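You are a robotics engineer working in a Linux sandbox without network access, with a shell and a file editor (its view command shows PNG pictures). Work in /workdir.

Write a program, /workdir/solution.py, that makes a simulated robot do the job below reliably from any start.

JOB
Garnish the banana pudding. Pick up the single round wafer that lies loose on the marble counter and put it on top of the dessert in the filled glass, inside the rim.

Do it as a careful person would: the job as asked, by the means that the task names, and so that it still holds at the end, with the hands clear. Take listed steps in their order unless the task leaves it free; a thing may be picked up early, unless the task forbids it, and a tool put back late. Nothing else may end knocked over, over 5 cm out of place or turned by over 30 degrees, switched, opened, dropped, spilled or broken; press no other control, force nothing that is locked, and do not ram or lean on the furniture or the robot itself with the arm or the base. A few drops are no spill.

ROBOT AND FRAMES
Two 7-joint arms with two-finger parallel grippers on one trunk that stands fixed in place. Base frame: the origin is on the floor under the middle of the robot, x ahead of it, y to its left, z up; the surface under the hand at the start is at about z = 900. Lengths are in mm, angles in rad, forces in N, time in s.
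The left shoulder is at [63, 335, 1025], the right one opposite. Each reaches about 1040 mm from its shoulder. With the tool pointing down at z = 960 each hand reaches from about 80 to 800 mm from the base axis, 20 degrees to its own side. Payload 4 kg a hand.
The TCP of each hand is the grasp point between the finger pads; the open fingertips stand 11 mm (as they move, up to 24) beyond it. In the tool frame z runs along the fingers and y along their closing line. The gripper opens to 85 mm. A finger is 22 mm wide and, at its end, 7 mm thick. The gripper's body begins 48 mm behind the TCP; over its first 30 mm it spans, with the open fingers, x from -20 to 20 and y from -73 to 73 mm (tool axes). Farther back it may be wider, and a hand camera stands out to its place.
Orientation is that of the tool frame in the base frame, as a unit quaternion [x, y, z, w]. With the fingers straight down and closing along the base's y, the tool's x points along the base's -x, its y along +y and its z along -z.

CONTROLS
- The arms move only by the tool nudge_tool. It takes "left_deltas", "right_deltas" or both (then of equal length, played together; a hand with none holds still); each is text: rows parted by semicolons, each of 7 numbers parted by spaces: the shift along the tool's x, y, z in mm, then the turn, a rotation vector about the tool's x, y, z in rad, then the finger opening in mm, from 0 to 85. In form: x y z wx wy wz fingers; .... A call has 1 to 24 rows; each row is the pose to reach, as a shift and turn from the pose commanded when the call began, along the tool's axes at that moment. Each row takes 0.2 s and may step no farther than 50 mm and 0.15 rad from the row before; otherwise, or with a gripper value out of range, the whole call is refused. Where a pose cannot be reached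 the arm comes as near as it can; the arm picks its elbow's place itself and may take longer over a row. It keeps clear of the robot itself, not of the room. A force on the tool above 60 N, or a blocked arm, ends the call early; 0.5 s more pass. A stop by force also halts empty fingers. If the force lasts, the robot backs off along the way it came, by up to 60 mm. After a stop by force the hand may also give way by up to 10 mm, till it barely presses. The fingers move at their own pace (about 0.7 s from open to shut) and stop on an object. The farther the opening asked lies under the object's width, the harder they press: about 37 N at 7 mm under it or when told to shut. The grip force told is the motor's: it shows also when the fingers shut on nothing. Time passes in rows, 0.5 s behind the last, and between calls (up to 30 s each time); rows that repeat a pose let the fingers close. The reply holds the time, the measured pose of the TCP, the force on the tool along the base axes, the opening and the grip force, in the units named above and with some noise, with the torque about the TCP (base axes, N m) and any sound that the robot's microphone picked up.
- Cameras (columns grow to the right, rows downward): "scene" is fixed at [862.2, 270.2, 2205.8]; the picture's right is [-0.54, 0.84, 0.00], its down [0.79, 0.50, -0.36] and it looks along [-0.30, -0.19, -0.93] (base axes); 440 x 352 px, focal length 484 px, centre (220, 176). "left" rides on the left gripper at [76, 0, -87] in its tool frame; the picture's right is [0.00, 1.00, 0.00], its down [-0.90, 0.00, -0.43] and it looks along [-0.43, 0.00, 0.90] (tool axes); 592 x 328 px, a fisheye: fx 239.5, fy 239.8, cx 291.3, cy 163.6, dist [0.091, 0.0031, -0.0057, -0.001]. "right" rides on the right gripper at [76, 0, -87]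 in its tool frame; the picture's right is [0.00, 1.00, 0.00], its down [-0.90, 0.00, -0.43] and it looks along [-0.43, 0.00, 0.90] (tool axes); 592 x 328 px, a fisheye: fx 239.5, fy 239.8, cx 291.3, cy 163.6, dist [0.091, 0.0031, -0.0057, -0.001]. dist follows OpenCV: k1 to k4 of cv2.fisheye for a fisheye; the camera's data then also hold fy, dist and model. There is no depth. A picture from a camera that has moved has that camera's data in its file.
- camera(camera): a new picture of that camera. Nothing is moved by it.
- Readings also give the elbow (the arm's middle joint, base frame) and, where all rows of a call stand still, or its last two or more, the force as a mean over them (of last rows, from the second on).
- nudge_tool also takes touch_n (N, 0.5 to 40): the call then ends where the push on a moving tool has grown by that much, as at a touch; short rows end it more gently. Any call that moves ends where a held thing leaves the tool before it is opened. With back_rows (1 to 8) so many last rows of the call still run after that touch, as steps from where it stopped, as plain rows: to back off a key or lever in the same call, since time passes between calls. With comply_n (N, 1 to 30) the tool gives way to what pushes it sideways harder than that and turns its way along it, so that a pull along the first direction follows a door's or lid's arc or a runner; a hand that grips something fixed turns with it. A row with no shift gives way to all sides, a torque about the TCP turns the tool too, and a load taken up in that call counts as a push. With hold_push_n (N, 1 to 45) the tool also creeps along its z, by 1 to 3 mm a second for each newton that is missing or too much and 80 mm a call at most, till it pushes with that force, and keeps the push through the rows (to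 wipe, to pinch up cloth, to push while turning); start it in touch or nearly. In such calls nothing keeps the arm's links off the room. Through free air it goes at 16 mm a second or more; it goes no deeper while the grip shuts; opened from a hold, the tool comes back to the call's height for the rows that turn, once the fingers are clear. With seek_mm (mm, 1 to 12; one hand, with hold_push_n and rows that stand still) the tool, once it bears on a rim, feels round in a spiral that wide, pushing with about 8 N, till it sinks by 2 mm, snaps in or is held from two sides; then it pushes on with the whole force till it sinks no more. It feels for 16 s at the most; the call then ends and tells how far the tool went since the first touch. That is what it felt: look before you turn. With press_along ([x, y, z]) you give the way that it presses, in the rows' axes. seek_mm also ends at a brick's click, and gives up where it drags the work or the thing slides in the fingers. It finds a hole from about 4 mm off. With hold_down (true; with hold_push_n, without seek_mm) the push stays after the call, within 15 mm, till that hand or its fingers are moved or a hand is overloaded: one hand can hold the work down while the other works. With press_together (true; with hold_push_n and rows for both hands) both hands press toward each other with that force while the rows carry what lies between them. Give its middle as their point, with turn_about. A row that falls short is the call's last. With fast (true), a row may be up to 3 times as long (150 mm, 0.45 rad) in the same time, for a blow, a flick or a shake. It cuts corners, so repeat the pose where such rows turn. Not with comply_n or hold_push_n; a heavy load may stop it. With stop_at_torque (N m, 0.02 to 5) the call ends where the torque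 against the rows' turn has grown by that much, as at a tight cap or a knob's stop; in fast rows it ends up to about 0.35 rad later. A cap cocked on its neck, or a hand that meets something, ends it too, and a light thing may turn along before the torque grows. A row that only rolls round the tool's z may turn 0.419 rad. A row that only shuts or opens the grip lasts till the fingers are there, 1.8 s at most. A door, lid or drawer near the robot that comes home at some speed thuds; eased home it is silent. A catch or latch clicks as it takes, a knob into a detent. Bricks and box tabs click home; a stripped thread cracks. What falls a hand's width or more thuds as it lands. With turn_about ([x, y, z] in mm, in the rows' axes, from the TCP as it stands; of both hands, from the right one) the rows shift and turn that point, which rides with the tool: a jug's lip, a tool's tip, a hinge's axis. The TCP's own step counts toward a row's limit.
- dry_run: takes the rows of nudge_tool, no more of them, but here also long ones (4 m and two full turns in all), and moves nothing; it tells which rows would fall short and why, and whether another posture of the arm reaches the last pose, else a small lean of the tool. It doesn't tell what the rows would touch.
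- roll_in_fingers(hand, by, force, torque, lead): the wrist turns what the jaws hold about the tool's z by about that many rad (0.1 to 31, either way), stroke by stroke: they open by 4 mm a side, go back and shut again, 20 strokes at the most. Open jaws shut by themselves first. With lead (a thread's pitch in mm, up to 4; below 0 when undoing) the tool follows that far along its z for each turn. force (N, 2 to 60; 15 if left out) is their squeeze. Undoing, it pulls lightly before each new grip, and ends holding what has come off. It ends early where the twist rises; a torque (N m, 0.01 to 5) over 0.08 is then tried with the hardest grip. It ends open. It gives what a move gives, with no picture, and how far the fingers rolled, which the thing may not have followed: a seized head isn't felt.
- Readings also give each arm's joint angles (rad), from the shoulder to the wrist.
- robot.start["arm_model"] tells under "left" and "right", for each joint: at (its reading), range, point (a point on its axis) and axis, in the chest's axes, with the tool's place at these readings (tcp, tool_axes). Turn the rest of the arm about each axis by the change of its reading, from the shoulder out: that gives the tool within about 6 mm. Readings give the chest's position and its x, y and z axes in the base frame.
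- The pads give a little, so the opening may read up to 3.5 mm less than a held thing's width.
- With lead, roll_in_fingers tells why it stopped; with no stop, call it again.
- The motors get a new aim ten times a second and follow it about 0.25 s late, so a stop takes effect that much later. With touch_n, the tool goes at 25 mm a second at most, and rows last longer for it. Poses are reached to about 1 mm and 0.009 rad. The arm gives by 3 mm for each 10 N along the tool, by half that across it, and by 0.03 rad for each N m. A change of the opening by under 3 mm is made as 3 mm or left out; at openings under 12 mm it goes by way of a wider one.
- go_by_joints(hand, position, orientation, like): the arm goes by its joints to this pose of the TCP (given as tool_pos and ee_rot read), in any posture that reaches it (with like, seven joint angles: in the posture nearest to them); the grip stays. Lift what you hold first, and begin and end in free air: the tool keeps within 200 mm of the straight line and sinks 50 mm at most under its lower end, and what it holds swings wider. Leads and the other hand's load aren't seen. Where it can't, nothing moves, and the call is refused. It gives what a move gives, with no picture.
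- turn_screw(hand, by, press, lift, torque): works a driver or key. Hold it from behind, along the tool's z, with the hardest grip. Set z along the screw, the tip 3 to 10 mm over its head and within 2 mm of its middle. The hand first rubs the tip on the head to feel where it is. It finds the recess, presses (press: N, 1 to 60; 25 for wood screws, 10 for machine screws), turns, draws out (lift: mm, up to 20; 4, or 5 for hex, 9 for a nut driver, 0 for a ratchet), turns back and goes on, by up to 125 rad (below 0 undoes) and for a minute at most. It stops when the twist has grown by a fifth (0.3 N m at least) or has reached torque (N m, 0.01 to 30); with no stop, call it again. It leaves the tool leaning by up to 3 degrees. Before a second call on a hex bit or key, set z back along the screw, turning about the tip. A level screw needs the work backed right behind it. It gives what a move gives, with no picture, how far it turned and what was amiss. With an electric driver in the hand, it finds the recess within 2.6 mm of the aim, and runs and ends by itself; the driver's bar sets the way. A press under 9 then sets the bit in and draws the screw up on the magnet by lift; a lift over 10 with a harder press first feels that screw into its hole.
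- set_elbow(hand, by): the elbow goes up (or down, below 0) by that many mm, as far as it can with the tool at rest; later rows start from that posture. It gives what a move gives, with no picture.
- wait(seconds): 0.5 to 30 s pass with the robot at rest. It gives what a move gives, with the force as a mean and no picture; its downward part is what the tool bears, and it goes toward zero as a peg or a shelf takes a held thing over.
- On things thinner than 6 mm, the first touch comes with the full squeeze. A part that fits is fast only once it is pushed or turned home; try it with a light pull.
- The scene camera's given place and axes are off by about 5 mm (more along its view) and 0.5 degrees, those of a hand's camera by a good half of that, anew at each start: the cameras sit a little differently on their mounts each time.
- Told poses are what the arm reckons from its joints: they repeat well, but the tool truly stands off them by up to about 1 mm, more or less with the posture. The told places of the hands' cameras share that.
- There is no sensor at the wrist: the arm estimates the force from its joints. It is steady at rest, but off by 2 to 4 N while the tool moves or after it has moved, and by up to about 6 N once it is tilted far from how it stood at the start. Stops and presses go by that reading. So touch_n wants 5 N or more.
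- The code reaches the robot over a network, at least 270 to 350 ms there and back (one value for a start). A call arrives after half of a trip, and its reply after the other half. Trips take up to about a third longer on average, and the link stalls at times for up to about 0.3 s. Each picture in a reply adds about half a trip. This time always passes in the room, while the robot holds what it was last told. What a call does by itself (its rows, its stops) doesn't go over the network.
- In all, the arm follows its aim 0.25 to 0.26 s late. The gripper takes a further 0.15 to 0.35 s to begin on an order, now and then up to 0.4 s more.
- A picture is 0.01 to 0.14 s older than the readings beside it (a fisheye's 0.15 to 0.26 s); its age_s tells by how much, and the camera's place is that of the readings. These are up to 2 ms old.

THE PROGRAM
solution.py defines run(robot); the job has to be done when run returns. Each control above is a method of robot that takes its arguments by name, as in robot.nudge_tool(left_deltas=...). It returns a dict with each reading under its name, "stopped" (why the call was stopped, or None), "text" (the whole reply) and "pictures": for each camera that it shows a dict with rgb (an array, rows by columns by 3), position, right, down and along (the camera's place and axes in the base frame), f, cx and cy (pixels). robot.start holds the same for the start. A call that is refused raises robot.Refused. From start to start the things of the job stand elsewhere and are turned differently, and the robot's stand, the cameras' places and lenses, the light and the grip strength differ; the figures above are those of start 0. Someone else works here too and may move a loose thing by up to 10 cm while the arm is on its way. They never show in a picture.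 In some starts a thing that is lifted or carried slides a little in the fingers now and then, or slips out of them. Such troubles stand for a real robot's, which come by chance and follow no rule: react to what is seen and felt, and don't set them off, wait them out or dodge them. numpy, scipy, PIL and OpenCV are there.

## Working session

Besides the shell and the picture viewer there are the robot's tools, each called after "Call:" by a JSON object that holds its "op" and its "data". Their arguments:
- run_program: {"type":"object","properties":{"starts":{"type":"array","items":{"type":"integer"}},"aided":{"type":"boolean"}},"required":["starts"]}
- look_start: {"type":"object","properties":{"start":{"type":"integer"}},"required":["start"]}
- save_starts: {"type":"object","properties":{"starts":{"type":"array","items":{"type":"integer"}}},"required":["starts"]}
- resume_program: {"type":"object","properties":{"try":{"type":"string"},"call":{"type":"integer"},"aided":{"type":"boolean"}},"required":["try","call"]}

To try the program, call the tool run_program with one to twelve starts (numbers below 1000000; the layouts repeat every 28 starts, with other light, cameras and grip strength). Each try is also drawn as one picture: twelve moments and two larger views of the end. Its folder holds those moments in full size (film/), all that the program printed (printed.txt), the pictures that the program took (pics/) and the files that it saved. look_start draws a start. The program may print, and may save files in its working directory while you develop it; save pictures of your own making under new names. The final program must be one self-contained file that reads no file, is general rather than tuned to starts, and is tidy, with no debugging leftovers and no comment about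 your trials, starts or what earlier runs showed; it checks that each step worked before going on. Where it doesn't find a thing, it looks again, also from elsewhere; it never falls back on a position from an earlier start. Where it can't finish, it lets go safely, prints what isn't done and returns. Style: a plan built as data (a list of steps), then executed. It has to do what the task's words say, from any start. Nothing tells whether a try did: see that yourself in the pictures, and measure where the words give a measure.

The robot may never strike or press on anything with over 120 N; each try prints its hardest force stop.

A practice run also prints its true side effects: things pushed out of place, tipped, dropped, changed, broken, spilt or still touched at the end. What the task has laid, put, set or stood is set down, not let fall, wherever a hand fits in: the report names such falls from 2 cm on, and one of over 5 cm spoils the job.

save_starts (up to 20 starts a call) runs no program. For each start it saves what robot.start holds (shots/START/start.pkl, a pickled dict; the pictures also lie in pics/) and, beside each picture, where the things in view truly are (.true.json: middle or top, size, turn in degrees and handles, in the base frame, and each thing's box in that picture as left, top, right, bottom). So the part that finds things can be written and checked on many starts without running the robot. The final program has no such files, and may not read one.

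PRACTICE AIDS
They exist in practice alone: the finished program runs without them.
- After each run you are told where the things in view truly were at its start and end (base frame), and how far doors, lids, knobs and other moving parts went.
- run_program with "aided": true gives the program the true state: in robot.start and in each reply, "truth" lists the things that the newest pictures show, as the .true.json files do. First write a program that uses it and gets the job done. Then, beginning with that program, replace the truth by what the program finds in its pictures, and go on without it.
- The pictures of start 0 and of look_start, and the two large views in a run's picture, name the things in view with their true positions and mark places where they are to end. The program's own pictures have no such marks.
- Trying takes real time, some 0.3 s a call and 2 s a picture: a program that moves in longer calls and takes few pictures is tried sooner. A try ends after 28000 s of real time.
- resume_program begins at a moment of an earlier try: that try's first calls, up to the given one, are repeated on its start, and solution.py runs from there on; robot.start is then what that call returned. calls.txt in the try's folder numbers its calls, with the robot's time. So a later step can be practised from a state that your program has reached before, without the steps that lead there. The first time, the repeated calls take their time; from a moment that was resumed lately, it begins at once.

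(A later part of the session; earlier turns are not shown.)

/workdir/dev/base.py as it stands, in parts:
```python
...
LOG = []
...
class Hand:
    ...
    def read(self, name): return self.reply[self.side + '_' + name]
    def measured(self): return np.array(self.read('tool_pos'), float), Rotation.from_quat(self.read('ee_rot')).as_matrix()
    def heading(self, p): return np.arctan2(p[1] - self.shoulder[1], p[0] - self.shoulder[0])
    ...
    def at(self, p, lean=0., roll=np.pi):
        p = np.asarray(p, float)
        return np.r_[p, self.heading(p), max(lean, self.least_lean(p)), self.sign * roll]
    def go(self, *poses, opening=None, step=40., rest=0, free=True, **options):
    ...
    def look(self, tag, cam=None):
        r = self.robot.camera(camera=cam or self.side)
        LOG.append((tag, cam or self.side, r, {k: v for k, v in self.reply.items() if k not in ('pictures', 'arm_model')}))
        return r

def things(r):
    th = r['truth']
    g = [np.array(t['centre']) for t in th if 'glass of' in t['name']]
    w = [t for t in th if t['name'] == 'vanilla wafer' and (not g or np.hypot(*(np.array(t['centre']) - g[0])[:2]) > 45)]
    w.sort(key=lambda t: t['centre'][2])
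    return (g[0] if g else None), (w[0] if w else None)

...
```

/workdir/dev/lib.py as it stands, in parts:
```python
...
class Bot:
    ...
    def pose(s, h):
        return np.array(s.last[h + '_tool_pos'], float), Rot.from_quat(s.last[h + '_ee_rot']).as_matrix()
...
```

View /workdir/v/b.png

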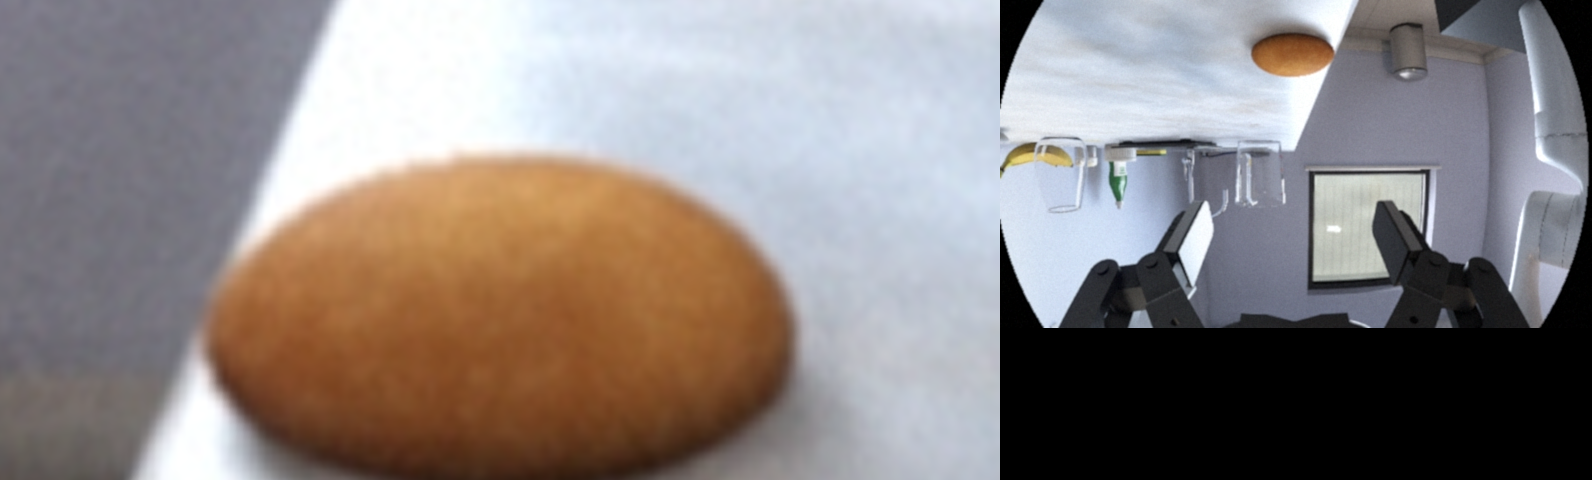

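```bash
cd /workdir; cat > dev/e8.py <<'E'
def job(robot):
    g, w = things(robot.start); w0 = w = np.array(w['centre'])
    h = Hand(robot, 'left' if w[1] > -50 else 'right')
    rng = np.random.default_rng(int(w[0]))
    Z = np.array([0, 0, 1., 0, 0, 0]); R = []
    def st():
        p, a = h.measured()
        return dict(z=p[2], F=h.read('contact_force')[2], M=h.read('moment'), w=h.read('grip_width'), g=h.read('grasp_force'), tx=a[2, 1], ty=a[2, 0], stop=h.reply['stopped'], text=h.reply['text'])
    h.go(h.at([w[0], w[1], 960], 0, 1.5), opening=38)
    try:
      for rep in range(48):
        t = things(h.look('near'))[1]; w = np.array(t['centre']); LOG.pop()
        press = [0, 4, 10, 20][rep % 4]; target = [26.8, 25.8, 24.5][rep // 4 % 3]; lean = [0, 0, 0.15, 0][rep // 12]; roll = rng.uniform(0.7, 3.1)
        if lean: roll = np.pi
        two = rep // 12 != 3
        P = lambda z, dx=0: h.at([w[0], w[1], z], lean, roll) + (dx + (8 if lean else 0)) * np.array([np.cos(h.heading(w)), np.sin(h.heading(w)), 0, 0, 0, 0])
        h.go(P(920), P(905), opening=38 if two else 33.5, rest=1)
        h.go(P(894), step=1.5, touch_n=6); r = dict(press=press, target=target, lean=lean, two=two, yaw=t['yaw'], tilt=t['tilt'], tool=np.degrees(h.pose[3] + h.pose[5]), touch=st())
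        h.go(h.pose + ((0.7 if two else 0.3) - 0.3 * press) * Z, opening=31.5 if two else 33.5, rest=3, free=False); r['pre'] = st()
        h.go(h.pose, opening=target, rest=3, free=False); r['shut'] = st()
        h.go(P(908), step=3, free=False); r['up'] = st()
        if h.read('grasp_force') > 1:
            h.go(P(910, 40), P(908), step=20, rest=4)
        r['wig'] = st(); R.append(r)
        if r['wig']['g'] > 1: w = w0; h.go(P(908))
        h.go(P(901.5 + 11 * np.sin(lean)), step=5)
        h.go(h.pose, opening=38, rest=2)
        h.go(h.pose + 25 * Z)
    finally: pickle.dump(R, open('res.pkl', 'wb'))
E
cat dev/base.py dev/e8.py > solution.py
cat > res.py <<'E'
import pickle,sys
for d in sys.argv[1:]:
    print(d)
    for r in pickle.load(open(d+'/res.pkl','rb')):
        s=r['shut'];p=r['pre']
        print('p%2d t%.1f l%.2f %d rel%4d tilt%d|tx%3d z%.1f F%2.0f|dz%4.1f F%2.0f w%.1f g%4.1f%s|%.1f %4.1f|%4.1f %s'%(r['press'],r['target'],r['lean'],r['two'],(r['yaw']-r['tool'])%180,r['tilt'],p['tx']*1000,p['z']-900,p['F'],s['z']-p['z'],s['F'],s['w'],s['g'],('!' if 'passed' in s['stop'] else 'L') if s['stop'] else ' ',r['up']['w'],r['up']['g'],r['wig']['g'],'OK' if r['wig']['g']>1 else ''))
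E
```

```text
(no output)
```

Call:
{"op": "run_program", "data": {"starts": [6], "aided": true}}

```text
start 6: the program ran to its end; ended at 743 s after 454 calls; force stops 3, the hardest at 60 N; side effects: none; picture: runs/013_start6/film.png
truly, at the start (base frame, mm): vanilla wafer middle [497.0, 230.0, 904.0], turned -134.0 degrees; glass of banana pudding middle [865.0, -27.0, 980.0], turned -92.0 degrees
truly, at the end (base frame, mm): vanilla wafer middle [496.0, 231.0, 904.0], turned -118.0 degrees; glass of banana pudding middle [865.0, -27.0, 980.0], turned -92.0 degrees; stemless glass middle [770.0, 390.0, 960.0], turned -92.0 degrees; top utensil unit drawer middle [623.0, 480.0, 780.0], slid to 0.0 (shut 0.0, open 475.0); kitchen scale tare button middle [598.0, 549.0, 919.0], slid to -0.0 (shut 0.0, open 2.0); serving spoon middle [856.0, 251.0, 913.0], turned -6.0 degrees; measuring jug middle [475.0, 640.0, 972.0], turned -80.0 degrees; second utensil unit drawer middle [623.0, 480.0, 636.0], slid to 0.0 (shut 0.0, open 475.0); kitchen scale middle [680.0, 610.0, 909.0], turned -86.0 degrees; vanilla wafer middle [863.0, -11.0, 1009.0], turned -114.0 degrees
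truly, parts that move: kitchen scale tare button slides from 0 (shut) to 2 (open) mm: -0 at the start, -0 to -0 on the way, -0 at the end; top utensil unit drawer slides from 0 (shut) to 475 (open) mm: 0 at the start, 0 to 0 on the way, 0 at the end; second utensil unit drawer slides from 0 (shut) to 475 (open) mm: 0 at the start, 0 to 0 on the way, 0 at the end
```

```bash
cd /workdir; python3 res.py runs/013_start6
```

```text
runs/013_start6
p 0 t26.8 l0.00 1 rel 135 tilt0|tx  0 z23.8 F 1|dz 0.3 F 1 w27.6 g 2.5 |26.7  0.0| 0.0 
p 4 t26.8 l0.00 1 rel 111 tilt0|tx  0 z23.6 F 4|dz 1.6 F 5 w27.6 g11.7 |23.7  0.0| 0.0 
p10 t26.8 l0.00 1 rel  93 tilt1|tx -2 z23.6 F 7|dz 0.5 F 8 w27.9 g 5.4 |27.9  4.9| 4.8 OK
p20 t26.8 l0.00 1 rel 129 tilt1|tx -2 z23.6 F12|dz 2.9 F 3 w24.0 g 4.7L|26.7  0.4| 0.4 
p 0 t25.8 l0.00 1 rel 103 tilt1|tx  0 z24.1 F 0|dz 2.2 F 4 w25.2 g 1.1 |24.3  0.0| 0.0 
p 4 t25.8 l0.00 1 rel 128 tilt1|tx  0 z23.8 F 4|dz 1.1 F 5 w26.4 g 1.3 |25.5  0.0| 0.0 
p10 t25.8 l0.00 1 rel 161 tilt1|tx -1 z23.9 F 6|dz 2.0 F 8 w24.9 g 1.7 |26.7  0.1| 0.1 
p20 t25.8 l0.00 1 rel  65 tilt1|tx  0 z24.0 F 1|dz 2.2 F 6 w26.1 g 0.8 |25.5  0.0| 0.0 
p 0 t24.5 l0.00 1 rel  96 tilt1|tx -1 z23.8 F 0|dz 0.5 F 0 w27.6 g 8.8 |27.6  8.7| 8.7 OK
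p 4 t24.5 l0.00 1 rel  90 tilt1|tx  2 z23.6 F 3|dz 0.4 F 4 w27.6 g 9.2 |27.6  8.7| 8.3 OK
p10 t24.5 l0.00 1 rel  14 tilt1|tx -1 z23.6 F 7|dz 1.7 F10 w25.5 g 2.8 |24.0  0.1| 0.1 
p20 t24.5 l0.00 1 rel 168 tilt2|tx -1 z23.6 F10|dz 0.6 F11 w26.4 g 4.5 |26.4  4.1| 4.2 OK
p 0 t26.8 l0.00 1 rel 149 tilt2|tx -2 z23.8 F 1|dz 0.3 F 1 w27.3 g 0.4 |27.3  0.1| 0.1 
p 4 t26.8 l0.00 1 rel  76 tilt2|tx  0 z24.0 F 2|dz 0.8 F 6 w26.7 g 1.3 |26.1  0.1| 0.1 
p10 t26.8 l0.00 1 rel 162 tilt2|tx -2 z23.7 F 5|dz 0.4 F 6 w26.7 g 0.3 |26.7  0.1| 0.1 
p20 t26.8 l0.00 1 rel 165 tilt2|tx -2 z23.8 F12|dz 0.3 F12 w27.6 g 0.9 |27.3  0.2| 0.2 
p 0 t25.8 l0.00 1 rel  67 tilt2|tx -3 z23.9 F 0|dz 3.6 F 0 w25.2 g 0.1L|25.2  0.0| 0.0 
p 4 t25.8 l0.00 1 rel  14 tilt2|tx  0 z23.8 F 4|dz 0.5 F 6 w26.4 g 4.7 |24.3  0.1| 0.1 
p10 t25.8 l0.00 1 rel 157 tilt2|tx  0 z23.7 F 6|dz 1.4 F 8 w25.5 g 3.6 |27.3  0.1| 0.1 
p20 t25.8 l0.00 1 rel  92 tilt2|tx -2 z23.9 F11|dz 0.4 F11 w27.6 g 5.5 |27.6  5.1| 5.9 OK
p 0 t24.5 l0.00 1 rel 119 tilt2|tx  0 z23.9 F 0|dz 1.8 F 3 w25.2 g 0.2 |24.9  0.2| 0.2 
p 4 t24.5 l0.00 1 rel 108 tilt2|tx  0 z23.7 F 2|dz 2.5 F 6 w24.3 g 5.3 |25.5  0.0| 0.0 
p10 t24.5 l0.00 1 rel 124 tilt2|tx  0 z23.7 F 6|dz 2.4 F 3 w25.2 g 8.0!|25.2  8.8| 8.3 OK
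p20 t24.5 l0.00 1 rel  70 tilt2|tx  0 z23.9 F12|dz 0.2 F11 w27.3 g 8.7 |24.0  0.1| 0.1 
p 0 t26.8 l0.15 1 rel  66 tilt2|tx  0 z25.2 F-0|dz 0.2 F 0 w27.6 g 1.1 |27.6  0.9| 0.9 
p 4 t26.8 l0.15 1 rel  66 tilt2|tx  0 z24.9 F 3|dz 0.4 F 3 w27.6 g 4.5 |25.5  0.1| 0.1 
p10 t26.8 l0.15 1 rel  67 tilt2|tx  1 z25.1 F 6|dz 0.4 F 7 w27.3 g 2.4 |26.1  0.1| 0.1 
p20 t26.8 l0.15 1 rel  68 tilt2|tx  0 z25.0 F 9|dz 1.5 F 1 w26.7 g 0.7L|26.4  0.1| 0.1 
p 0 t25.8 l0.15 1 rel  68 tilt2|tx  1 z25.4 F 0|dz 1.2 F 3 w26.4 g 0.3 |26.1  0.0| 0.0 
p 4 t25.8 l0.15 1 rel  70 tilt2|tx  0 z25.2 F 3|dz 2.5 F-0 w25.5 g 0.1L|25.5  0.0| 0.0 
p10 t25.8 l0.15 1 rel  70 tilt2|tx  0 z25.2 F 5|dz 0.4 F 7 w27.3 g 3.3 |25.5  0.1| 0.1 
p20 t25.8 l0.15 1 rel  69 tilt2|tx  0 z25.1 F11|dz 4.6 F 7 w20.4 g13.8!|26.1  0.0| 0.0 
p 0 t24.5 l0.15 1 rel  68 tilt2|tx  1 z25.2 F 1|dz 2.4 F 4 w24.3 g 0.7 |24.0  0.0| 0.0 
p 4 t24.5 l0.15 1 rel  68 tilt2|tx -1 z25.0 F 3|dz 1.6 F 7 w25.5 g 2.8 |24.3  0.0| 0.0 
p10 t24.5 l0.15 1 rel  69 tilt2|tx  0 z25.0 F 4|dz 0.7 F 6 w26.7 g 6.9 |24.3  0.1| 0.1 
p20 t24.5 l0.15 1 rel  68 tilt2|tx  0 z25.0 F10|dz 0.5 F13 w27.3 g 6.4 |24.3  0.1| 0.1 
p 0 t26.8 l0.00 0 rel 109 tilt2|tx  0 z23.5 F 0|dz 1.6 F 2 w26.7 g 0.3 |26.4  0.1| 0.1 
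p 4 t26.8 l0.00 0 rel  98 tilt2|tx -4 z23.6 F 3|dz 0.6 F 4 w27.6 g 3.1 |27.6  2.0| 0.1 
p10 t26.8 l0.00 0 rel  96 tilt2|tx  0 z23.6 F 6|dz 0.2 F 5 w27.9 g 3.0 |26.7  0.1| 0.1 
p20 t26.8 l0.00 0 rel 120 tilt2|tx -1 z23.5 F12|dz 0.6 F12 w26.7 g 7.1 |26.7  5.7| 5.6 OK
p 0 t25.8 l0.00 0 rel   4 tilt2|tx  7 z23.7 F-0|dz 0.6 F 0 w26.4 g 0.9 |26.4  0.2| 0.2 
p 4 t25.8 l0.00 0 rel 124 tilt2|tx -1 z23.3 F 2|dz 2.2 F-2 w28.5 g 0.3!|25.2  0.0| 0.0 
p10 t25.8 l0.00 0 rel 177 tilt2|tx -1 z23.4 F 6|dz 0.6 F 7 w26.4 g 9.5 |26.4  8.9| 9.3 OK
p20 t25.8 l0.00 0 rel   9 tilt2|tx  1 z23.3 F12|dz 1.1 F12 w26.1 g 5.0 |26.7  0.1| 0.1 
p 0 t24.5 l0.00 0 rel  98 tilt2|tx  2 z23.4 F 0|dz 2.5 F 3 w25.5 g 0.8 |24.9  0.1| 0.1 
p 4 t24.5 l0.00 0 rel  99 tilt2|tx -6 z23.5 F 3|dz 2.9 F 8 w24.9 g 2.0 |24.0  0.0| 0.0 
p10 t24.5 l0.00 0 rel   7 tilt2|tx  0 z23.5 F 6|dz 0.6 F 7 w26.4 g 4.6 |26.4  4.2| 4.5 OK
p20 t24.5 l0.00 0 rel  86 tilt2|tx  1 z23.4 F11|dz 0.8 F12 w27.3 g 6.8 |27.3  7.3| 6.8 OK
```

```bash
cd /workdir; python3 - <<'E'
s=open('dev/e8.py').read()
a=s.index("        press = [0, 4"); z=s.index("        P = lambda")
s=s[:a]+"""        press = [10, 35][rep // 18]; target = 25.; lean = 0; two = True
        roll = (h.sign * (np.radians(t['yaw'] - rep % 18 * 10) - h.heading(w)) - 0.4) % np.pi + 0.4
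"""+s[z:]
s=s.replace('range(48)','range(36)')
s=s.replace("        h.go(P(920), P(905)","        h.go(P(925))\n        h.go(P(920), P(905)")
open('dev/e9.py','w').write(s)
E
cat dev/base.py dev/e9.py > solution.py
cat > res2.py <<'E'
import pickle,sys
for d in sys.argv[1:]:
    R=pickle.load(open(d+'/res.pkl','rb')); print(d)
    for i in range(0,len(R),18):
        rr=R[i:i+18]
        print(' rel',' '.join('%4d'%((r['yaw']-r['tool']+.5)%180) for r in rr), 'F%.0f'%(sum(r['pre']['F'] for r in rr)/len(rr)))
        print(' dz ',' '.join('%4.1f'%(r['shut']['z']-r['pre']['z']) for r in rr))
        print(' w  ',' '.join('%4.1f'%(r['shut']['w']) for r in rr))
        print(' g  ',' '.join('%4.0f'%(r['wig']['g']) if r['wig']['g']>1 else '   -' if r['up']['g']<1 else '   ~' for r in rr), sum('passed' in (r['shut']['stop'] or '') for r in rr))
E
```

```text
(no output)
```

Call:
{"op": "run_program", "data": {"starts": [0,3,6], "aided": true}}

```text
start 0: the program ran to its end; ended at 600 s after 385 calls; force stops 2, the hardest at 60 N; side effects: none; picture: runs/014_start0/film.png
truly, at the start (base frame, mm): vanilla wafer middle [432.0, 143.0, 904.0], turned -116.0 degrees; glass of banana pudding middle [765.0, 23.0, 980.0], turned -92.0 degrees; banana slice middle [685.0, -148.0, 937.0], turned 74.0 degrees; banana slice middle [697.0, -119.0, 934.0], turned -38.0 degrees; vanilla wafer middle [743.0, 9.0, 1007.0], turned -62.0 degrees
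truly, at the end (base frame, mm): vanilla wafer middle [431.0, 144.0, 904.0], turned -101.0 degrees; glass of banana pudding middle [765.0, 23.0, 980.0], turned -92.0 degrees; vanilla wafer middle [743.0, 9.0, 1007.0], turned -62.0 degrees; vanilla wafer middle [763.0, 39.0, 1009.0], turned -114.0 degrees; serving spoon middle [756.0, 301.0, 913.0], turned -6.0 degrees; vanilla wafer middle [767.0, 10.0, 1005.0], turned -92.0 degrees; banana slice middle [717.0, -98.0, 931.0], turned -120.0 degrees; banana slice middle [697.0, -119.0, 934.0], turned -38.0 degrees; banana slice middle [751.0, -59.0, 936.0], turned 159.0 degrees; stemless glass middle [670.0, 440.0, 960.0], turned -92.0 degrees; banana slice middle [685.0, -148.0, 937.0], turned 74.0 degrees; banana slice middle [780.0, -54.0, 940.0], turned -10.0 degrees; banana slice middle [716.0, -146.0, 931.0], turned 46.0 degrees; banana slice middle [776.0, -84.0, 932.0], turned 74.0 degrees; embossed plate middle [752.0, -124.0, 929.0], turned -78.0 degrees; banana slice middle [768.0, -118.0, 939.0], turned 99.0 degrees
truly, parts that move: top utensil unit drawer slides from 0 (shut) to 475 (open) mm: 0 at the start, 0 to 0 on the way, 0 at the end

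start 3: the program ran to its end; ended at 631 s after 395 calls; force stops 2, the hardest at 60 N; side effects: none; picture: runs/014_start3/film.png
truly, at the start (base frame, mm): vanilla wafer middle [486.0, -97.0, 904.0], turned 4.0 degrees; glass of banana pudding middle [865.0, -77.0, 980.0], turned -92.0 degrees
truly, at the end (base frame, mm): vanilla wafer middle [487.0, -97.0, 904.0], turned 8.0 degrees; glass of banana pudding middle [865.0, -77.0, 980.0], turned -92.0 degrees; banana slice middle [785.0, -248.0, 937.0], turned 74.0 degrees; banana slice middle [797.0, -219.0, 934.0], turned -38.0 degrees; banana slice middle [817.0, -198.0, 931.0], turned -120.0 degrees; banana slice middle [816.0, -246.0, 931.0], turned 46.0 degrees; banana slice middle [851.0, -159.0, 936.0], turned 159.0 degrees; banana slice middle [816.0, -276.0, 939.0], turned -150.0 degrees; vanilla wafer middle [863.0, -61.0, 1009.0], turned -114.0 degrees; vanilla wafer middle [867.0, -90.0, 1005.0], turned -92.0 degrees; embossed plate middle [852.0, -224.0, 929.0], turned -78.0 degrees; banana slice middle [880.0, -154.0, 940.0], turned -10.0 degrees; banana slice middle [876.0, -184.0, 932.0], turned 74.0 degrees; banana slice middle [847.0, -271.0, 932.0], turned 129.0 degrees; banana slice middle [868.0, -218.0, 939.0], turned 99.0 degrees; banana slice middle [878.0, -216.0, 940.0], turned -81.0 degrees

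start 6: the program ran to its end; ended at 640 s after 397 calls; force stops 1, the hardest at 60 N; side effects: box wafer broken; picture: runs/014_start6/film.png
truly, at the start (base frame, mm): vanilla wafer middle [497.0, 230.0, 904.0], turned -134.0 degrees; glass of banana pudding middle [865.0, -27.0, 980.0], turned -92.0 degrees
truly, at the end (base frame, mm): vanilla wafer middle [497.0, 231.0, 904.0], turned -132.0 degrees; glass of banana pudding middle [865.0, -27.0, 980.0], turned -92.0 degrees; stemless glass middle [770.0, 390.0, 960.0], turned -92.0 degrees; top utensil unit drawer middle [623.0, 480.0, 780.0], slid to 0.0 (shut 0.0, open 475.0); kitchen scale tare button middle [598.0, 549.0, 919.0], slid to -0.0 (shut 0.0, open 2.0); serving spoon middle [856.0, 251.0, 913.0], turned -6.0 degrees; measuring jug middle [475.0, 640.0, 972.0], turned -80.0 degrees; second utensil unit drawer middle [623.0, 480.0, 636.0], slid to 0.0 (shut 0.0, open 475.0); kitchen scale middle [680.0, 610.0, 909.0], turned -86.0 degrees; vanilla wafer middle [863.0, -11.0, 1009.0], turned -114.0 degrees
truly, parts that move: kitchen scale tare button slides from 0 (shut) to 2 (open) mm: -0 at the start, -0 to -0 on the way, -0 at the end; top utensil unit drawer slides from 0 (shut) to 475 (open) mm: 0 at the start, 0 to 0 on the way, 0 at the end; second utensil unit drawer slides from 0 (shut) to 475 (open) mm: 0 at the start, 0 to 0 on the way, 0 at the end
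```

```bash
cd /workdir; python3 res2.py runs/014_*
```

```text
runs/014_start0
 rel    0   10   20   30   40   50   60   70   80   90  100  110  120  130  140  150  160  170 F7
 dz   0.4  2.9  1.9  0.3  0.6  0.3  3.0  1.6  2.1  0.3  3.3  1.6  1.7  1.8  0.5  0.5  3.8  0.3
 w   27.3 24.0 26.4 27.9 27.6 27.6 24.9 26.4 26.1 27.9 24.9 26.4 26.4 25.2 27.3 26.7 25.5 26.4
 g      7    -    -   11    8   10    -    -    -   11    -    -    -    -    6    5    -    1 2
 rel    0   10   20   30   40   50   60   70   80   90  100  110  120  130  140  150  160  170 F16
 dz   0.5  0.1  0.3  3.0  0.5  0.2  0.3  1.9  2.2  0.6  1.9  0.5  0.5  0.6  0.5  0.1  0.6 -0.9
 w   25.5 26.1 26.4 24.0 26.7 27.6 27.9 25.2 25.5 27.6 26.4 26.7 25.2 24.9 25.5 25.2 24.9 35.7
 g      5    -    -    -    -   10    -    -    -   10    -    -    -    -    1    -    -    - 0
runs/014_start3
 rel    0   10   20   30   40   50   60   70   80   90  100  110  120  130  140  150  160  170 F5
 dz   0.4  3.9  1.9  0.4  0.7  0.5  2.4  2.3  4.1  0.4  2.6  3.0  2.2  0.3  0.5  0.5  3.2  0.5
 w   27.4 22.9 25.5 28.1 27.8 28.1 26.6 25.9 25.2 28.1 25.5 24.8 25.9 26.6 27.8 27.4 24.4 27.4
 g      8    -    -    9   10   12    -    -    -   12    ~    -    -    -    8    ~    -    7 1
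 rel    0   10   20   30   40   50   60   70   80   90  100  110  120  130  140  150  160  170 F16
 dz   0.7  1.3  0.3  0.5  0.2  0.1  0.3  0.2  0.5  0.2  4.5  0.3  0.4  0.7  0.5  0.3  0.3  0.4
 w   27.4 24.8 26.3 26.6 26.6 27.4 27.8 27.8 27.8 28.1 22.9 27.8 27.4 26.3 27.4 26.3 25.9 26.3
 g      8    -    -    ~    6    7    -    -   10   13    -    -    ~    -    7    4    -    4 1
runs/014_start6
 rel    0   10   20   30   40   50   60   70   80   90  100  110  120  130  140  150  160  170 F6
 dz   0.4  1.2  3.4  0.5  0.6  0.4  0.9  0.4  0.4  1.1  1.8  0.8  0.8  0.5  0.4  0.5  0.3  1.6
 w   27.3 25.5 22.5 26.7 26.7 27.3 27.6 27.6 27.6 26.7 24.9 26.7 26.4 26.1 26.7 25.5 26.1 24.3
 g      7    -    -    4    4    8    -    -    6    3    -    -    3    3    3    3    -    - 0
 rel    0   10   20   30   40   50   60   70   80   90  100  110  120  130  140  150  160  170 F16
 dz   0.7  0.6  0.4  0.5  0.4  0.3  0.6  0.5  0.4  0.3  1.8  0.3  0.2  0.5  0.6  0.0  1.3  0.5
 w   24.9 32.1 25.2 24.9 24.9 25.2 26.1 25.5 26.1 26.4 25.2 26.4 25.5 25.5 25.2 30.9 24.0 24.3
 g     25    -    -    -    4    5    -    -    4    5    -    -    ~    -    -    ~    2    4 1
```

```bash
cd /workdir; ls; ls dev; ls runs | tail -30; cat dev/base.py
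```

```text
crop.py
dev
mont.py
pics
res.py
res2.py
runs
shots
show.py
solution.py
start0
summ.py
t1.py
t2.py
t3.py
v
zoom.py
a1.py
base.py
e1.py
e2.py
e3.py
e4.py
e5.py
e6.py
e7.py
e8.py
e9.py
kin.py
lib.py
003_start0
004_start0
005_start1
006_start0
007_start0
008_start0
009_start0
010_start1
010_start11
010_start2
010_start6
011_start11
011_start6
012_start11
013_start6
014_start0
014_start3
014_start6
import numpy as np, cv2, pickle
from scipy.spatial.transform import Rotation
TIP = 24.0
LOG = []
OUT = []
def say(*a): OUT.append(' '.join(map(str, a)))

def rotation(pose):
    return Rotation.from_euler('ZYZ', [pose[3], -pose[4], pose[5]]).as_matrix() @ np.diag([-1., 1., -1.])

class Hand:
    def __init__(self, robot, side):
        self.robot, self.side, self.reply = robot, side, robot.start
        self.sign = 1 if side == 'left' else -1
        model = robot.start['arm_model'][side]
        joints = np.array(model['point'])
        self.shoulder = joints[1] + robot.start['chest position']
        self.reach = np.linalg.norm(joints[3] - joints[1]) + np.linalg.norm(joints[5] - joints[3]) - 12
        self.length = np.linalg.norm(joints[5] - model['tcp']) + TIP
        self.opening = 85.
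        self.tcp, self.axes = self.measured()
        tip = self.tcp + TIP * self.axes[:, 2]
        heading = self.heading(tip)
        self.pose = np.r_[tip, heading, 0., np.arctan2(-self.axes[1, 0], -self.axes[0, 0]) - heading]
        self.home = self.pose.copy()
    def read(self, name): return self.reply[self.side + '_' + name]
    def measured(self): return np.array(self.read('tool_pos'), float), Rotation.from_quat(self.read('ee_rot')).as_matrix()
    def heading(self, p): return np.arctan2(p[1] - self.shoulder[1], p[0] - self.shoulder[0])
    def least_lean(self, p):
        out, up = np.hypot(*(p[:2] - self.shoulder[:2])), p[2] - self.shoulder[2]
        lean = np.arange(0, 1.4, 0.01)
        ok = np.hypot(out - self.length * np.sin(lean), up + self.length * np.cos(lean)) <= self.reach
        return lean[np.argmax(ok)] if ok.any() else np.inf
    def at(self, p, lean=0., roll=np.pi):
        p = np.asarray(p, float)
        return np.r_[p, self.heading(p), max(lean, self.least_lean(p)), self.sign * roll]
    def go(self, *poses, opening=None, step=40., rest=0, free=True, **options):
        self.opening = self.opening if opening is None else opening
        path, last = [], self.pose
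        for pose in poses:
            turn = abs(pose[3] + pose[5] - last[3] - last[5]) + abs(pose[4] - last[4]) + abs(pose[3] - last[3]) * max(pose[4], last[4])
            n = max(1, int(np.ceil(max(np.linalg.norm(pose[:3] - last[:3]) / step, turn / 0.13))))
            path += [last + (pose - last) * k / n for k in range(1, n + 1)]
            last = pose
        path += [last] * rest
        for i in range(0, len(path), 24):
            part, rows = path[i:i + 24], []
            for pose in part:
                axes = rotation(pose); tcp = pose[:3] - TIP * axes[:, 2]
                rows.append(np.r_[self.axes.T @ (tcp - self.tcp), Rotation.from_matrix(self.axes.T @ axes).as_rotvec(), self.opening])
            self.reply = self.robot.nudge_tool(**{self.side + '_deltas': '; '.join(' '.join('%.4f' % v for v in r) for r in rows)}, **options)
            mt, ma = self.measured()
            err = np.linalg.norm(mt - tcp)
            say('  go', np.round(part[-1], 2).tolist(), 'err', np.round(mt - tcp, 1), 'w', self.read('grip_width'), self.read('grasp_force'), 'Fz', self.read('contact_force')[2], 'q4', self.read('joint angles')[3], 't', self.reply['t'], (self.reply['stopped'] or '')[:90], [l for l in self.reply['text'].split('\n') if 'sound' in l or 'heard' in l])
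            if self.reply['stopped'] or err > (3 if free else 99):
                self.tcp, self.axes = mt, ma
                tip = mt + TIP * ma[:, 2]
                near = min([self.pose] + part, key=lambda p: np.linalg.norm(p[:3] - tip) + 100 * Rotation.from_matrix(ma.T @ rotation(p)).magnitude())
                self.pose = np.r_[tip, near[3:]]
                return False
            self.tcp = tcp + 0.3 * free * (mt - tcp)
            self.axes = axes @ Rotation.from_rotvec(0.3 * Rotation.from_matrix(axes.T @ ma).as_rotvec()).as_matrix()
            self.pose = part[-1]
        return True
    def look(self, tag, cam=None):
        r = self.robot.camera(camera=cam or self.side)
        LOG.append((tag, cam or self.side, r, {k: v for k, v in self.reply.items() if k not in ('pictures', 'arm_model')}))
        return r

def things(r):
    th = r['truth']
    g = [np.array(t['centre']) for t in th if 'glass of' in t['name']]
    w = [t for t in th if t['name'] == 'vanilla wafer' and (not g or np.hypot(*(np.array(t['centre']) - g[0])[:2]) > 45)]
    w.sort(key=lambda t: t['centre'][2])
    return (g[0] if g else None), (w[0] if w else None)

def run(robot):
    try: job(robot)
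    finally:
        pickle.dump(LOG, open('log.pkl', 'wb')); open('out.txt', 'w').write('\n'.join(OUT))
```

```bash
cd /workdir; cat dev/a1.py | sed -n 1,400p; cat dev/e9.py; cat dev/kin.py
```

```text
import numpy as np, cv2, pickle
from scipy.spatial.transform import Rotation
TIP = 24.0
LOG = []

def rotation(pose):
    return Rotation.from_euler('ZYZ', [pose[3], -pose[4], pose[5]]).as_matrix() @ np.diag([-1., 1., -1.])

class Hand:
    def __init__(self, robot, side):
        self.robot, self.side, self.reply = robot, side, robot.start
        self.sign = 1 if side == 'left' else -1
        model = robot.start['arm_model'][side]
        joints = np.array(model['point'])
        self.shoulder = joints[1] + robot.start['chest position']
        self.reach = np.linalg.norm(joints[3] - joints[1]) + np.linalg.norm(joints[5] - joints[3]) - 12
        self.length = np.linalg.norm(joints[5] - model['tcp']) + TIP
        self.opening = 85.
        self.tcp, self.axes = self.measured()
        tip = self.tcp + TIP * self.axes[:, 2]
        heading = self.heading(tip)
        self.pose = np.r_[tip, heading, 0., np.arctan2(-self.axes[1, 0], -self.axes[0, 0]) - heading]
        self.home = self.pose.copy()
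    def read(self, name): return self.reply[self.side + '_' + name]
    def measured(self): return np.array(self.read('tool_pos'), float), Rotation.from_quat(self.read('ee_rot')).as_matrix()
    def heading(self, p): return np.arctan2(p[1] - self.shoulder[1], p[0] - self.shoulder[0])
    def least_lean(self, p):
        out, up = np.hypot(*(p[:2] - self.shoulder[:2])), p[2] - self.shoulder[2]
        lean = np.arange(0, 1.4, 0.01)
        ok = np.hypot(out - self.length * np.sin(lean), up + self.length * np.cos(lean)) <= self.reach
        return lean[np.argmax(ok)] if ok.any() else np.inf
    def at(self, p, lean=0., roll=np.pi):
        p = np.asarray(p, float)
        return np.r_[p, self.heading(p), max(lean, self.least_lean(p)), self.sign * roll]
    def go(self, *poses, opening=None, step=40., rest=0, **options):
        self.opening = self.opening if opening is None else opening
        path, last = [], self.pose
        for pose in poses:
            turn = abs(pose[3] + pose[5] - last[3] - last[5]) + abs(pose[4] - last[4]) + abs(pose[3] - last[3]) * max(pose[4], last[4])
            n = max(1, int(np.ceil(max(np.linalg.norm(pose[:3] - last[:3]) / step, turn / 0.13))))
            path += [last + (pose - last) * k / n for k in range(1, n + 1)]
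            last = pose
        path += [last] * rest
        for i in range(0, len(path), 24):
            part, rows = path[i:i + 24], []
            for pose in part:
                axes = rotation(pose); tcp = pose[:3] - TIP * axes[:, 2]
                rows.append(np.r_[self.axes.T @ (tcp - self.tcp), Rotation.from_matrix(self.axes.T @ axes).as_rotvec(), self.opening])
            self.reply = self.robot.nudge_tool(**{self.side + '_deltas': '; '.join(' '.join('%.4f' % v for v in r) for r in rows)}, **options)
            mt, ma = self.measured()
            err = np.linalg.norm(mt - tcp)
            print('  go', np.round(part[-1], 2).tolist(), 'err', np.round(mt - tcp, 1), 'w', self.read('grip_width'), self.read('grasp_force'), 'Fz', self.read('contact_force')[2], 'q4', self.read('joint angles')[3], 't', self.reply['t'], (self.reply['stopped'] or '')[:90], [l for l in self.reply['text'].split('\n') if 'sound' in l or 'heard' in l])
            if self.reply['stopped'] or err > 3:
                self.tcp, self.axes = mt, ma
                tip = mt + TIP * ma[:, 2]
                near = min([self.pose] + part, key=lambda p: np.linalg.norm(p[:3] - tip) + 100 * Rotation.from_matrix(ma.T @ rotation(p)).magnitude())
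                self.pose = np.r_[tip, near[3:]]
                return False
            self.tcp = tcp + 0.3 * (mt - tcp)
            self.axes = axes @ Rotation.from_rotvec(0.3 * Rotation.from_matrix(axes.T @ ma).as_rotvec()).as_matrix()
            self.pose = part[-1]
        return True
    def look(self, tag, cam=None):
        r = self.robot.camera(camera=cam or self.side)
        LOG.append((tag, cam or self.side, r, {k: v for k, v in self.reply.items() if k not in ('pictures', 'arm_model')}))
        return r

def things(r):
    th = r['truth']
    g = [np.array(t['centre']) for t in th if 'glass of' in t['name']]
    w = [t for t in th if t['name'] == 'vanilla wafer' and (not g or np.hypot(*(np.array(t['centre']) - g[0])[:2]) > 45)]
    w.sort(key=lambda t: t['centre'][2])
    return (g[0] if g else None), (w[0] if w else None)

def run(robot):
    try: job(robot)
    finally: pickle.dump(LOG, open('log.pkl', 'wb'))

def job(robot):
    g, w = things(robot.start); g0 = g; w = np.array(w['centre'])
    hands = [Hand(robot, s) for s in ('left', 'right')]
    rim = np.r_[g[:2], 1040.]
    h = min(hands, key=lambda h: h.least_lean(rim) + 5 * h.least_lean(np.r_[w[:2], 960]))
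    o = [x for x in hands if x is not h][0]
    print('HAND', h.side, g, w)
    o.go(o.at([300, o.sign * 400, 1200], 0, 0.6))
    h.look('start', 'scene')
    u = np.array([np.cos(h.heading(rim)), np.sin(h.heading(rim)), 0]); v = np.array([-u[1], u[0], 0]); Z = np.array([0, 0, 1.])
    h.go(h.at([500, h.sign * 130, 1170], 0.2))
    for k, (back, side, up) in enumerate([(70, 0, 110), (30, 45, 55), (30, -45, 55), (70, 0, 40)]):
        h.go(h.at(rim - back * u + side * v + up * Z, 0.6), rest=1)
        print('SURVEY', things(h.look('survey%d' % k)))
    h.go(h.at(rim - 200 * u + 60 * Z, 0.3))
    for attempt in range(4):
        g, t = things(h.look('find', 'scene'))
        if t is None: print('LOST'); return
        w = np.array(t['centre']); base = t['foot_top_z'][0]
        roll = 0.6
        h.go(h.at([w[0], w[1], base + 90], 0, roll), opening=85, rest=1)
        _, t = things(h.look('above')); print('ABOVE', t); w = np.array(t['centre'])
        h.go(h.at([w[0], w[1], base + 25], 0, roll), opening=40, rest=1)
        _, t = things(h.look('near')); print('NEAR', t); w = np.array(t['centre'])
        h.go(h.at([w[0], w[1], base + 20], 0, roll), h.at([w[0], w[1], base + 5], 0, roll), step=15)
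        h.go(h.at([w[0], w[1], base - 6], 0, roll), step=1.5, touch_n=6)
        print('DOWN', things(h.look('down'))[1])
        h.go(h.pose, opening=25.3, rest=4)
        print('GRIP', h.read('grip_width'), h.read('grasp_force'))
        ok = h.go(h.at([w[0], w[1], base + 22], 0, roll), step=10)
        h.look('lifted')
        lean = h.least_lean(rim + 15 * Z + 8 * u)
        stage = h.at(rim - 90 * u + 22 * Z, lean)
        d = np.linalg.norm(stage[:2] - w[:2])
        mid = h.pose + (stage - h.pose) * max(0.1, 1 - 110 / d); mid[2] = 950; mid[5] = stage[5]
        ok = ok and h.read('grasp_force') > 2 and h.go(mid, stage, step=30)
        if ok:
            g, _ = things(h.look('stage')); print('STAGE', g); rim = np.r_[g[:2], 1040.]
            ok = h.go(h.at(rim + 6 * u + 15 * Z, lean), step=20, rest=1)
        if ok:
            g, _ = things(h.look('over')); print('OVER', g); rim = np.r_[g[:2], 1040.]
            ok = h.go(h.at(rim + 6 * u + 2.5 * Z, lean), step=4, rest=1)
        if ok and h.read('grasp_force') > 2:
            h.look('in')
            h.go(h.pose, opening=30.5, rest=3)
            h.go(h.at(rim + 4 * u + 25 * Z, lean), step=8)
            break
        print('SLIP', h.pose, h.reply['text'][-300:])
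        p = h.pose.copy(); p[2] = max(p[2], 1060); h.go(p, opening=85)
        print('AFTER SLIP', things(h.look('slipped')))
        h.go(h.at([350, h.sign * 300, 1150], 0, 0.6))
    h.go(h.at(rim - 70 * u + 40 * Z, 0.6), opening=85, rest=1)
    r = h.look('after')
    print('END', [(np.array(t['centre']) - np.r_[g[:2], 0]).tolist() + [t['tilt']] for t in r['truth'] if 'wafer' in t['name']], g - g0)
    h.go(h.at(rim - 250 * u + 130 * Z, 0.3))
def job(robot):
    g, w = things(robot.start); w0 = w = np.array(w['centre'])
    h = Hand(robot, 'left' if w[1] > -50 else 'right')
    rng = np.random.default_rng(int(w[0]))
    Z = np.array([0, 0, 1., 0, 0, 0]); R = []
    def st():
        p, a = h.measured()
        return dict(z=p[2], F=h.read('contact_force')[2], M=h.read('moment'), w=h.read('grip_width'), g=h.read('grasp_force'), tx=a[2, 1], ty=a[2, 0], stop=h.reply['stopped'], text=h.reply['text'])
    h.go(h.at([w[0], w[1], 960], 0, 1.5), opening=38)
    try:
      for rep in range(36):
        t = things(h.look('near'))[1]; w = np.array(t['centre']); LOG.pop()
        press = [10, 35][rep // 18]; target = 25.; lean = 0; two = True
        roll = (h.sign * (np.radians(t['yaw'] - rep % 18 * 10) - h.heading(w)) - 0.4) % np.pi + 0.4
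        P = lambda z, dx=0: h.at([w[0], w[1], z], lean, roll) + (dx + (8 if lean else 0)) * np.array([np.cos(h.heading(w)), np.sin(h.heading(w)), 0, 0, 0, 0])
        h.go(P(925))
        h.go(P(920), P(905), opening=38 if two else 33.5, rest=1)
        h.go(P(894), step=1.5, touch_n=6); r = dict(press=press, target=target, lean=lean, two=two, yaw=t['yaw'], tilt=t['tilt'], tool=np.degrees(h.pose[3] + h.pose[5]), touch=st())
        h.go(h.pose + ((0.7 if two else 0.3) - 0.3 * press) * Z, opening=31.5 if two else 33.5, rest=3, free=False); r['pre'] = st()
        h.go(h.pose, opening=target, rest=3, free=False); r['shut'] = st()
        h.go(P(908), step=3, free=False); r['up'] = st()
        if h.read('grasp_force') > 1:
            h.go(P(910, 40), P(908), step=20, rest=4)
        r['wig'] = st(); R.append(r)
        if r['wig']['g'] > 1: w = w0; h.go(P(908))
        h.go(P(901.5 + 11 * np.sin(lean)), step=5)
        h.go(h.pose, opening=38, rest=2)
        h.go(h.pose + 25 * Z)
    finally: pickle.dump(R, open('res.pkl', 'wb'))
import numpy as np, pickle
from scipy.spatial.transform import Rotation as Rot
from scipy.optimize import least_squares
class Arm:
    def __init__(s, start, h):
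        m = start['arm_model'][h]
        s.at=np.array(m['at']); s.rng=np.array(m['range']); s.pt=np.array(m['point'])+start['chest position']; s.ax=np.array(m['axis'])
        s.tcp=np.array(m['tcp'])+start['chest position']; s.R=np.array(m['tool_axes']).T
    def fk(s,q,all=False):
        R=np.eye(3); t=np.zeros(3); pts=[]
        for i in range(7):
            pts.append(R@s.pt[i]+t)
            Ri=Rot.from_rotvec(s.ax[i]/np.linalg.norm(s.ax[i])*(q[i]-s.at[i])).as_matrix()
            t=t+R@(s.pt[i]-Ri@s.pt[i]); R=R@Ri
        return (R@s.tcp+t, R@s.R, pts) if all else (R@s.tcp+t, R@s.R)
    def ik(s,p,R,q0):
        def f(q):
            pp,RR=s.fk(q)
            return np.r_[pp-p, 300*Rot.from_matrix(RR.T@R).as_rotvec(), 0.3*(q-q0), 3*q[2]]
        r=least_squares(f,np.clip(q0,s.rng[:,0]+.03,s.rng[:,1]-.03),bounds=(s.rng[:,0]+.02,s.rng[:,1]-.02))
        return r.x, np.linalg.norm(r.fun[:6])
def proj(pic,P):
    P=np.asarray(P,float); d=P-pic['position']
    x,y,z=d@pic['right'],d@pic['down'],d@pic['along']
    if pic.get('model')=='fisheye':
        r=np.hypot(x,y); th=np.arctan2(r,z); k=pic['dist']; t2=th*th
        s=th*(1+t2*(k[0]+t2*(k[1]+t2*(k[2]+t2*k[3]))))/np.maximum(r,1e-9)
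        return np.stack([pic['cx']+pic['f']*x*s,pic['cy']+pic['fy']*y*s],-1)
    return np.stack([pic['cx']+pic['f']*x/z,pic['cy']+pic['f']*y/z],-1)
def ray(pic,uv):
    uv=np.asarray(uv,float); x=(uv[...,0]-pic['cx'])/pic['f']; y=(uv[...,1]-pic['cy'])/pic.get('fy',pic['f'])
    if pic.get('model')=='fisheye':
        r=np.maximum(np.hypot(x,y),1e-9); k=pic['dist']; t=np.linspace(0,1.6,800); t2=t*t
        th=np.interp(r,t*(1+t2*(k[0]+t2*(k[1]+t2*(k[2]+t2*k[3])))),t)
        x,y,z=x/r*np.sin(th),y/r*np.sin(th),np.cos(th)
    else: z=np.ones_like(x)
    d=x[...,None]*pic['right']+y[...,None]*pic['down']+z[...,None]*pic['along']
    return d/np.linalg.norm(d,axis=-1,keepdims=True)
def tri(pics,uvs):
    A=np.zeros((3,3));b=np.zeros(3)
    for p,uv in zip(pics,uvs):
        d=ray(p,uv);M=np.eye(3)-np.outer(d,d);A+=M;b+=M@p['position']
    return np.linalg.solve(A,b)
```

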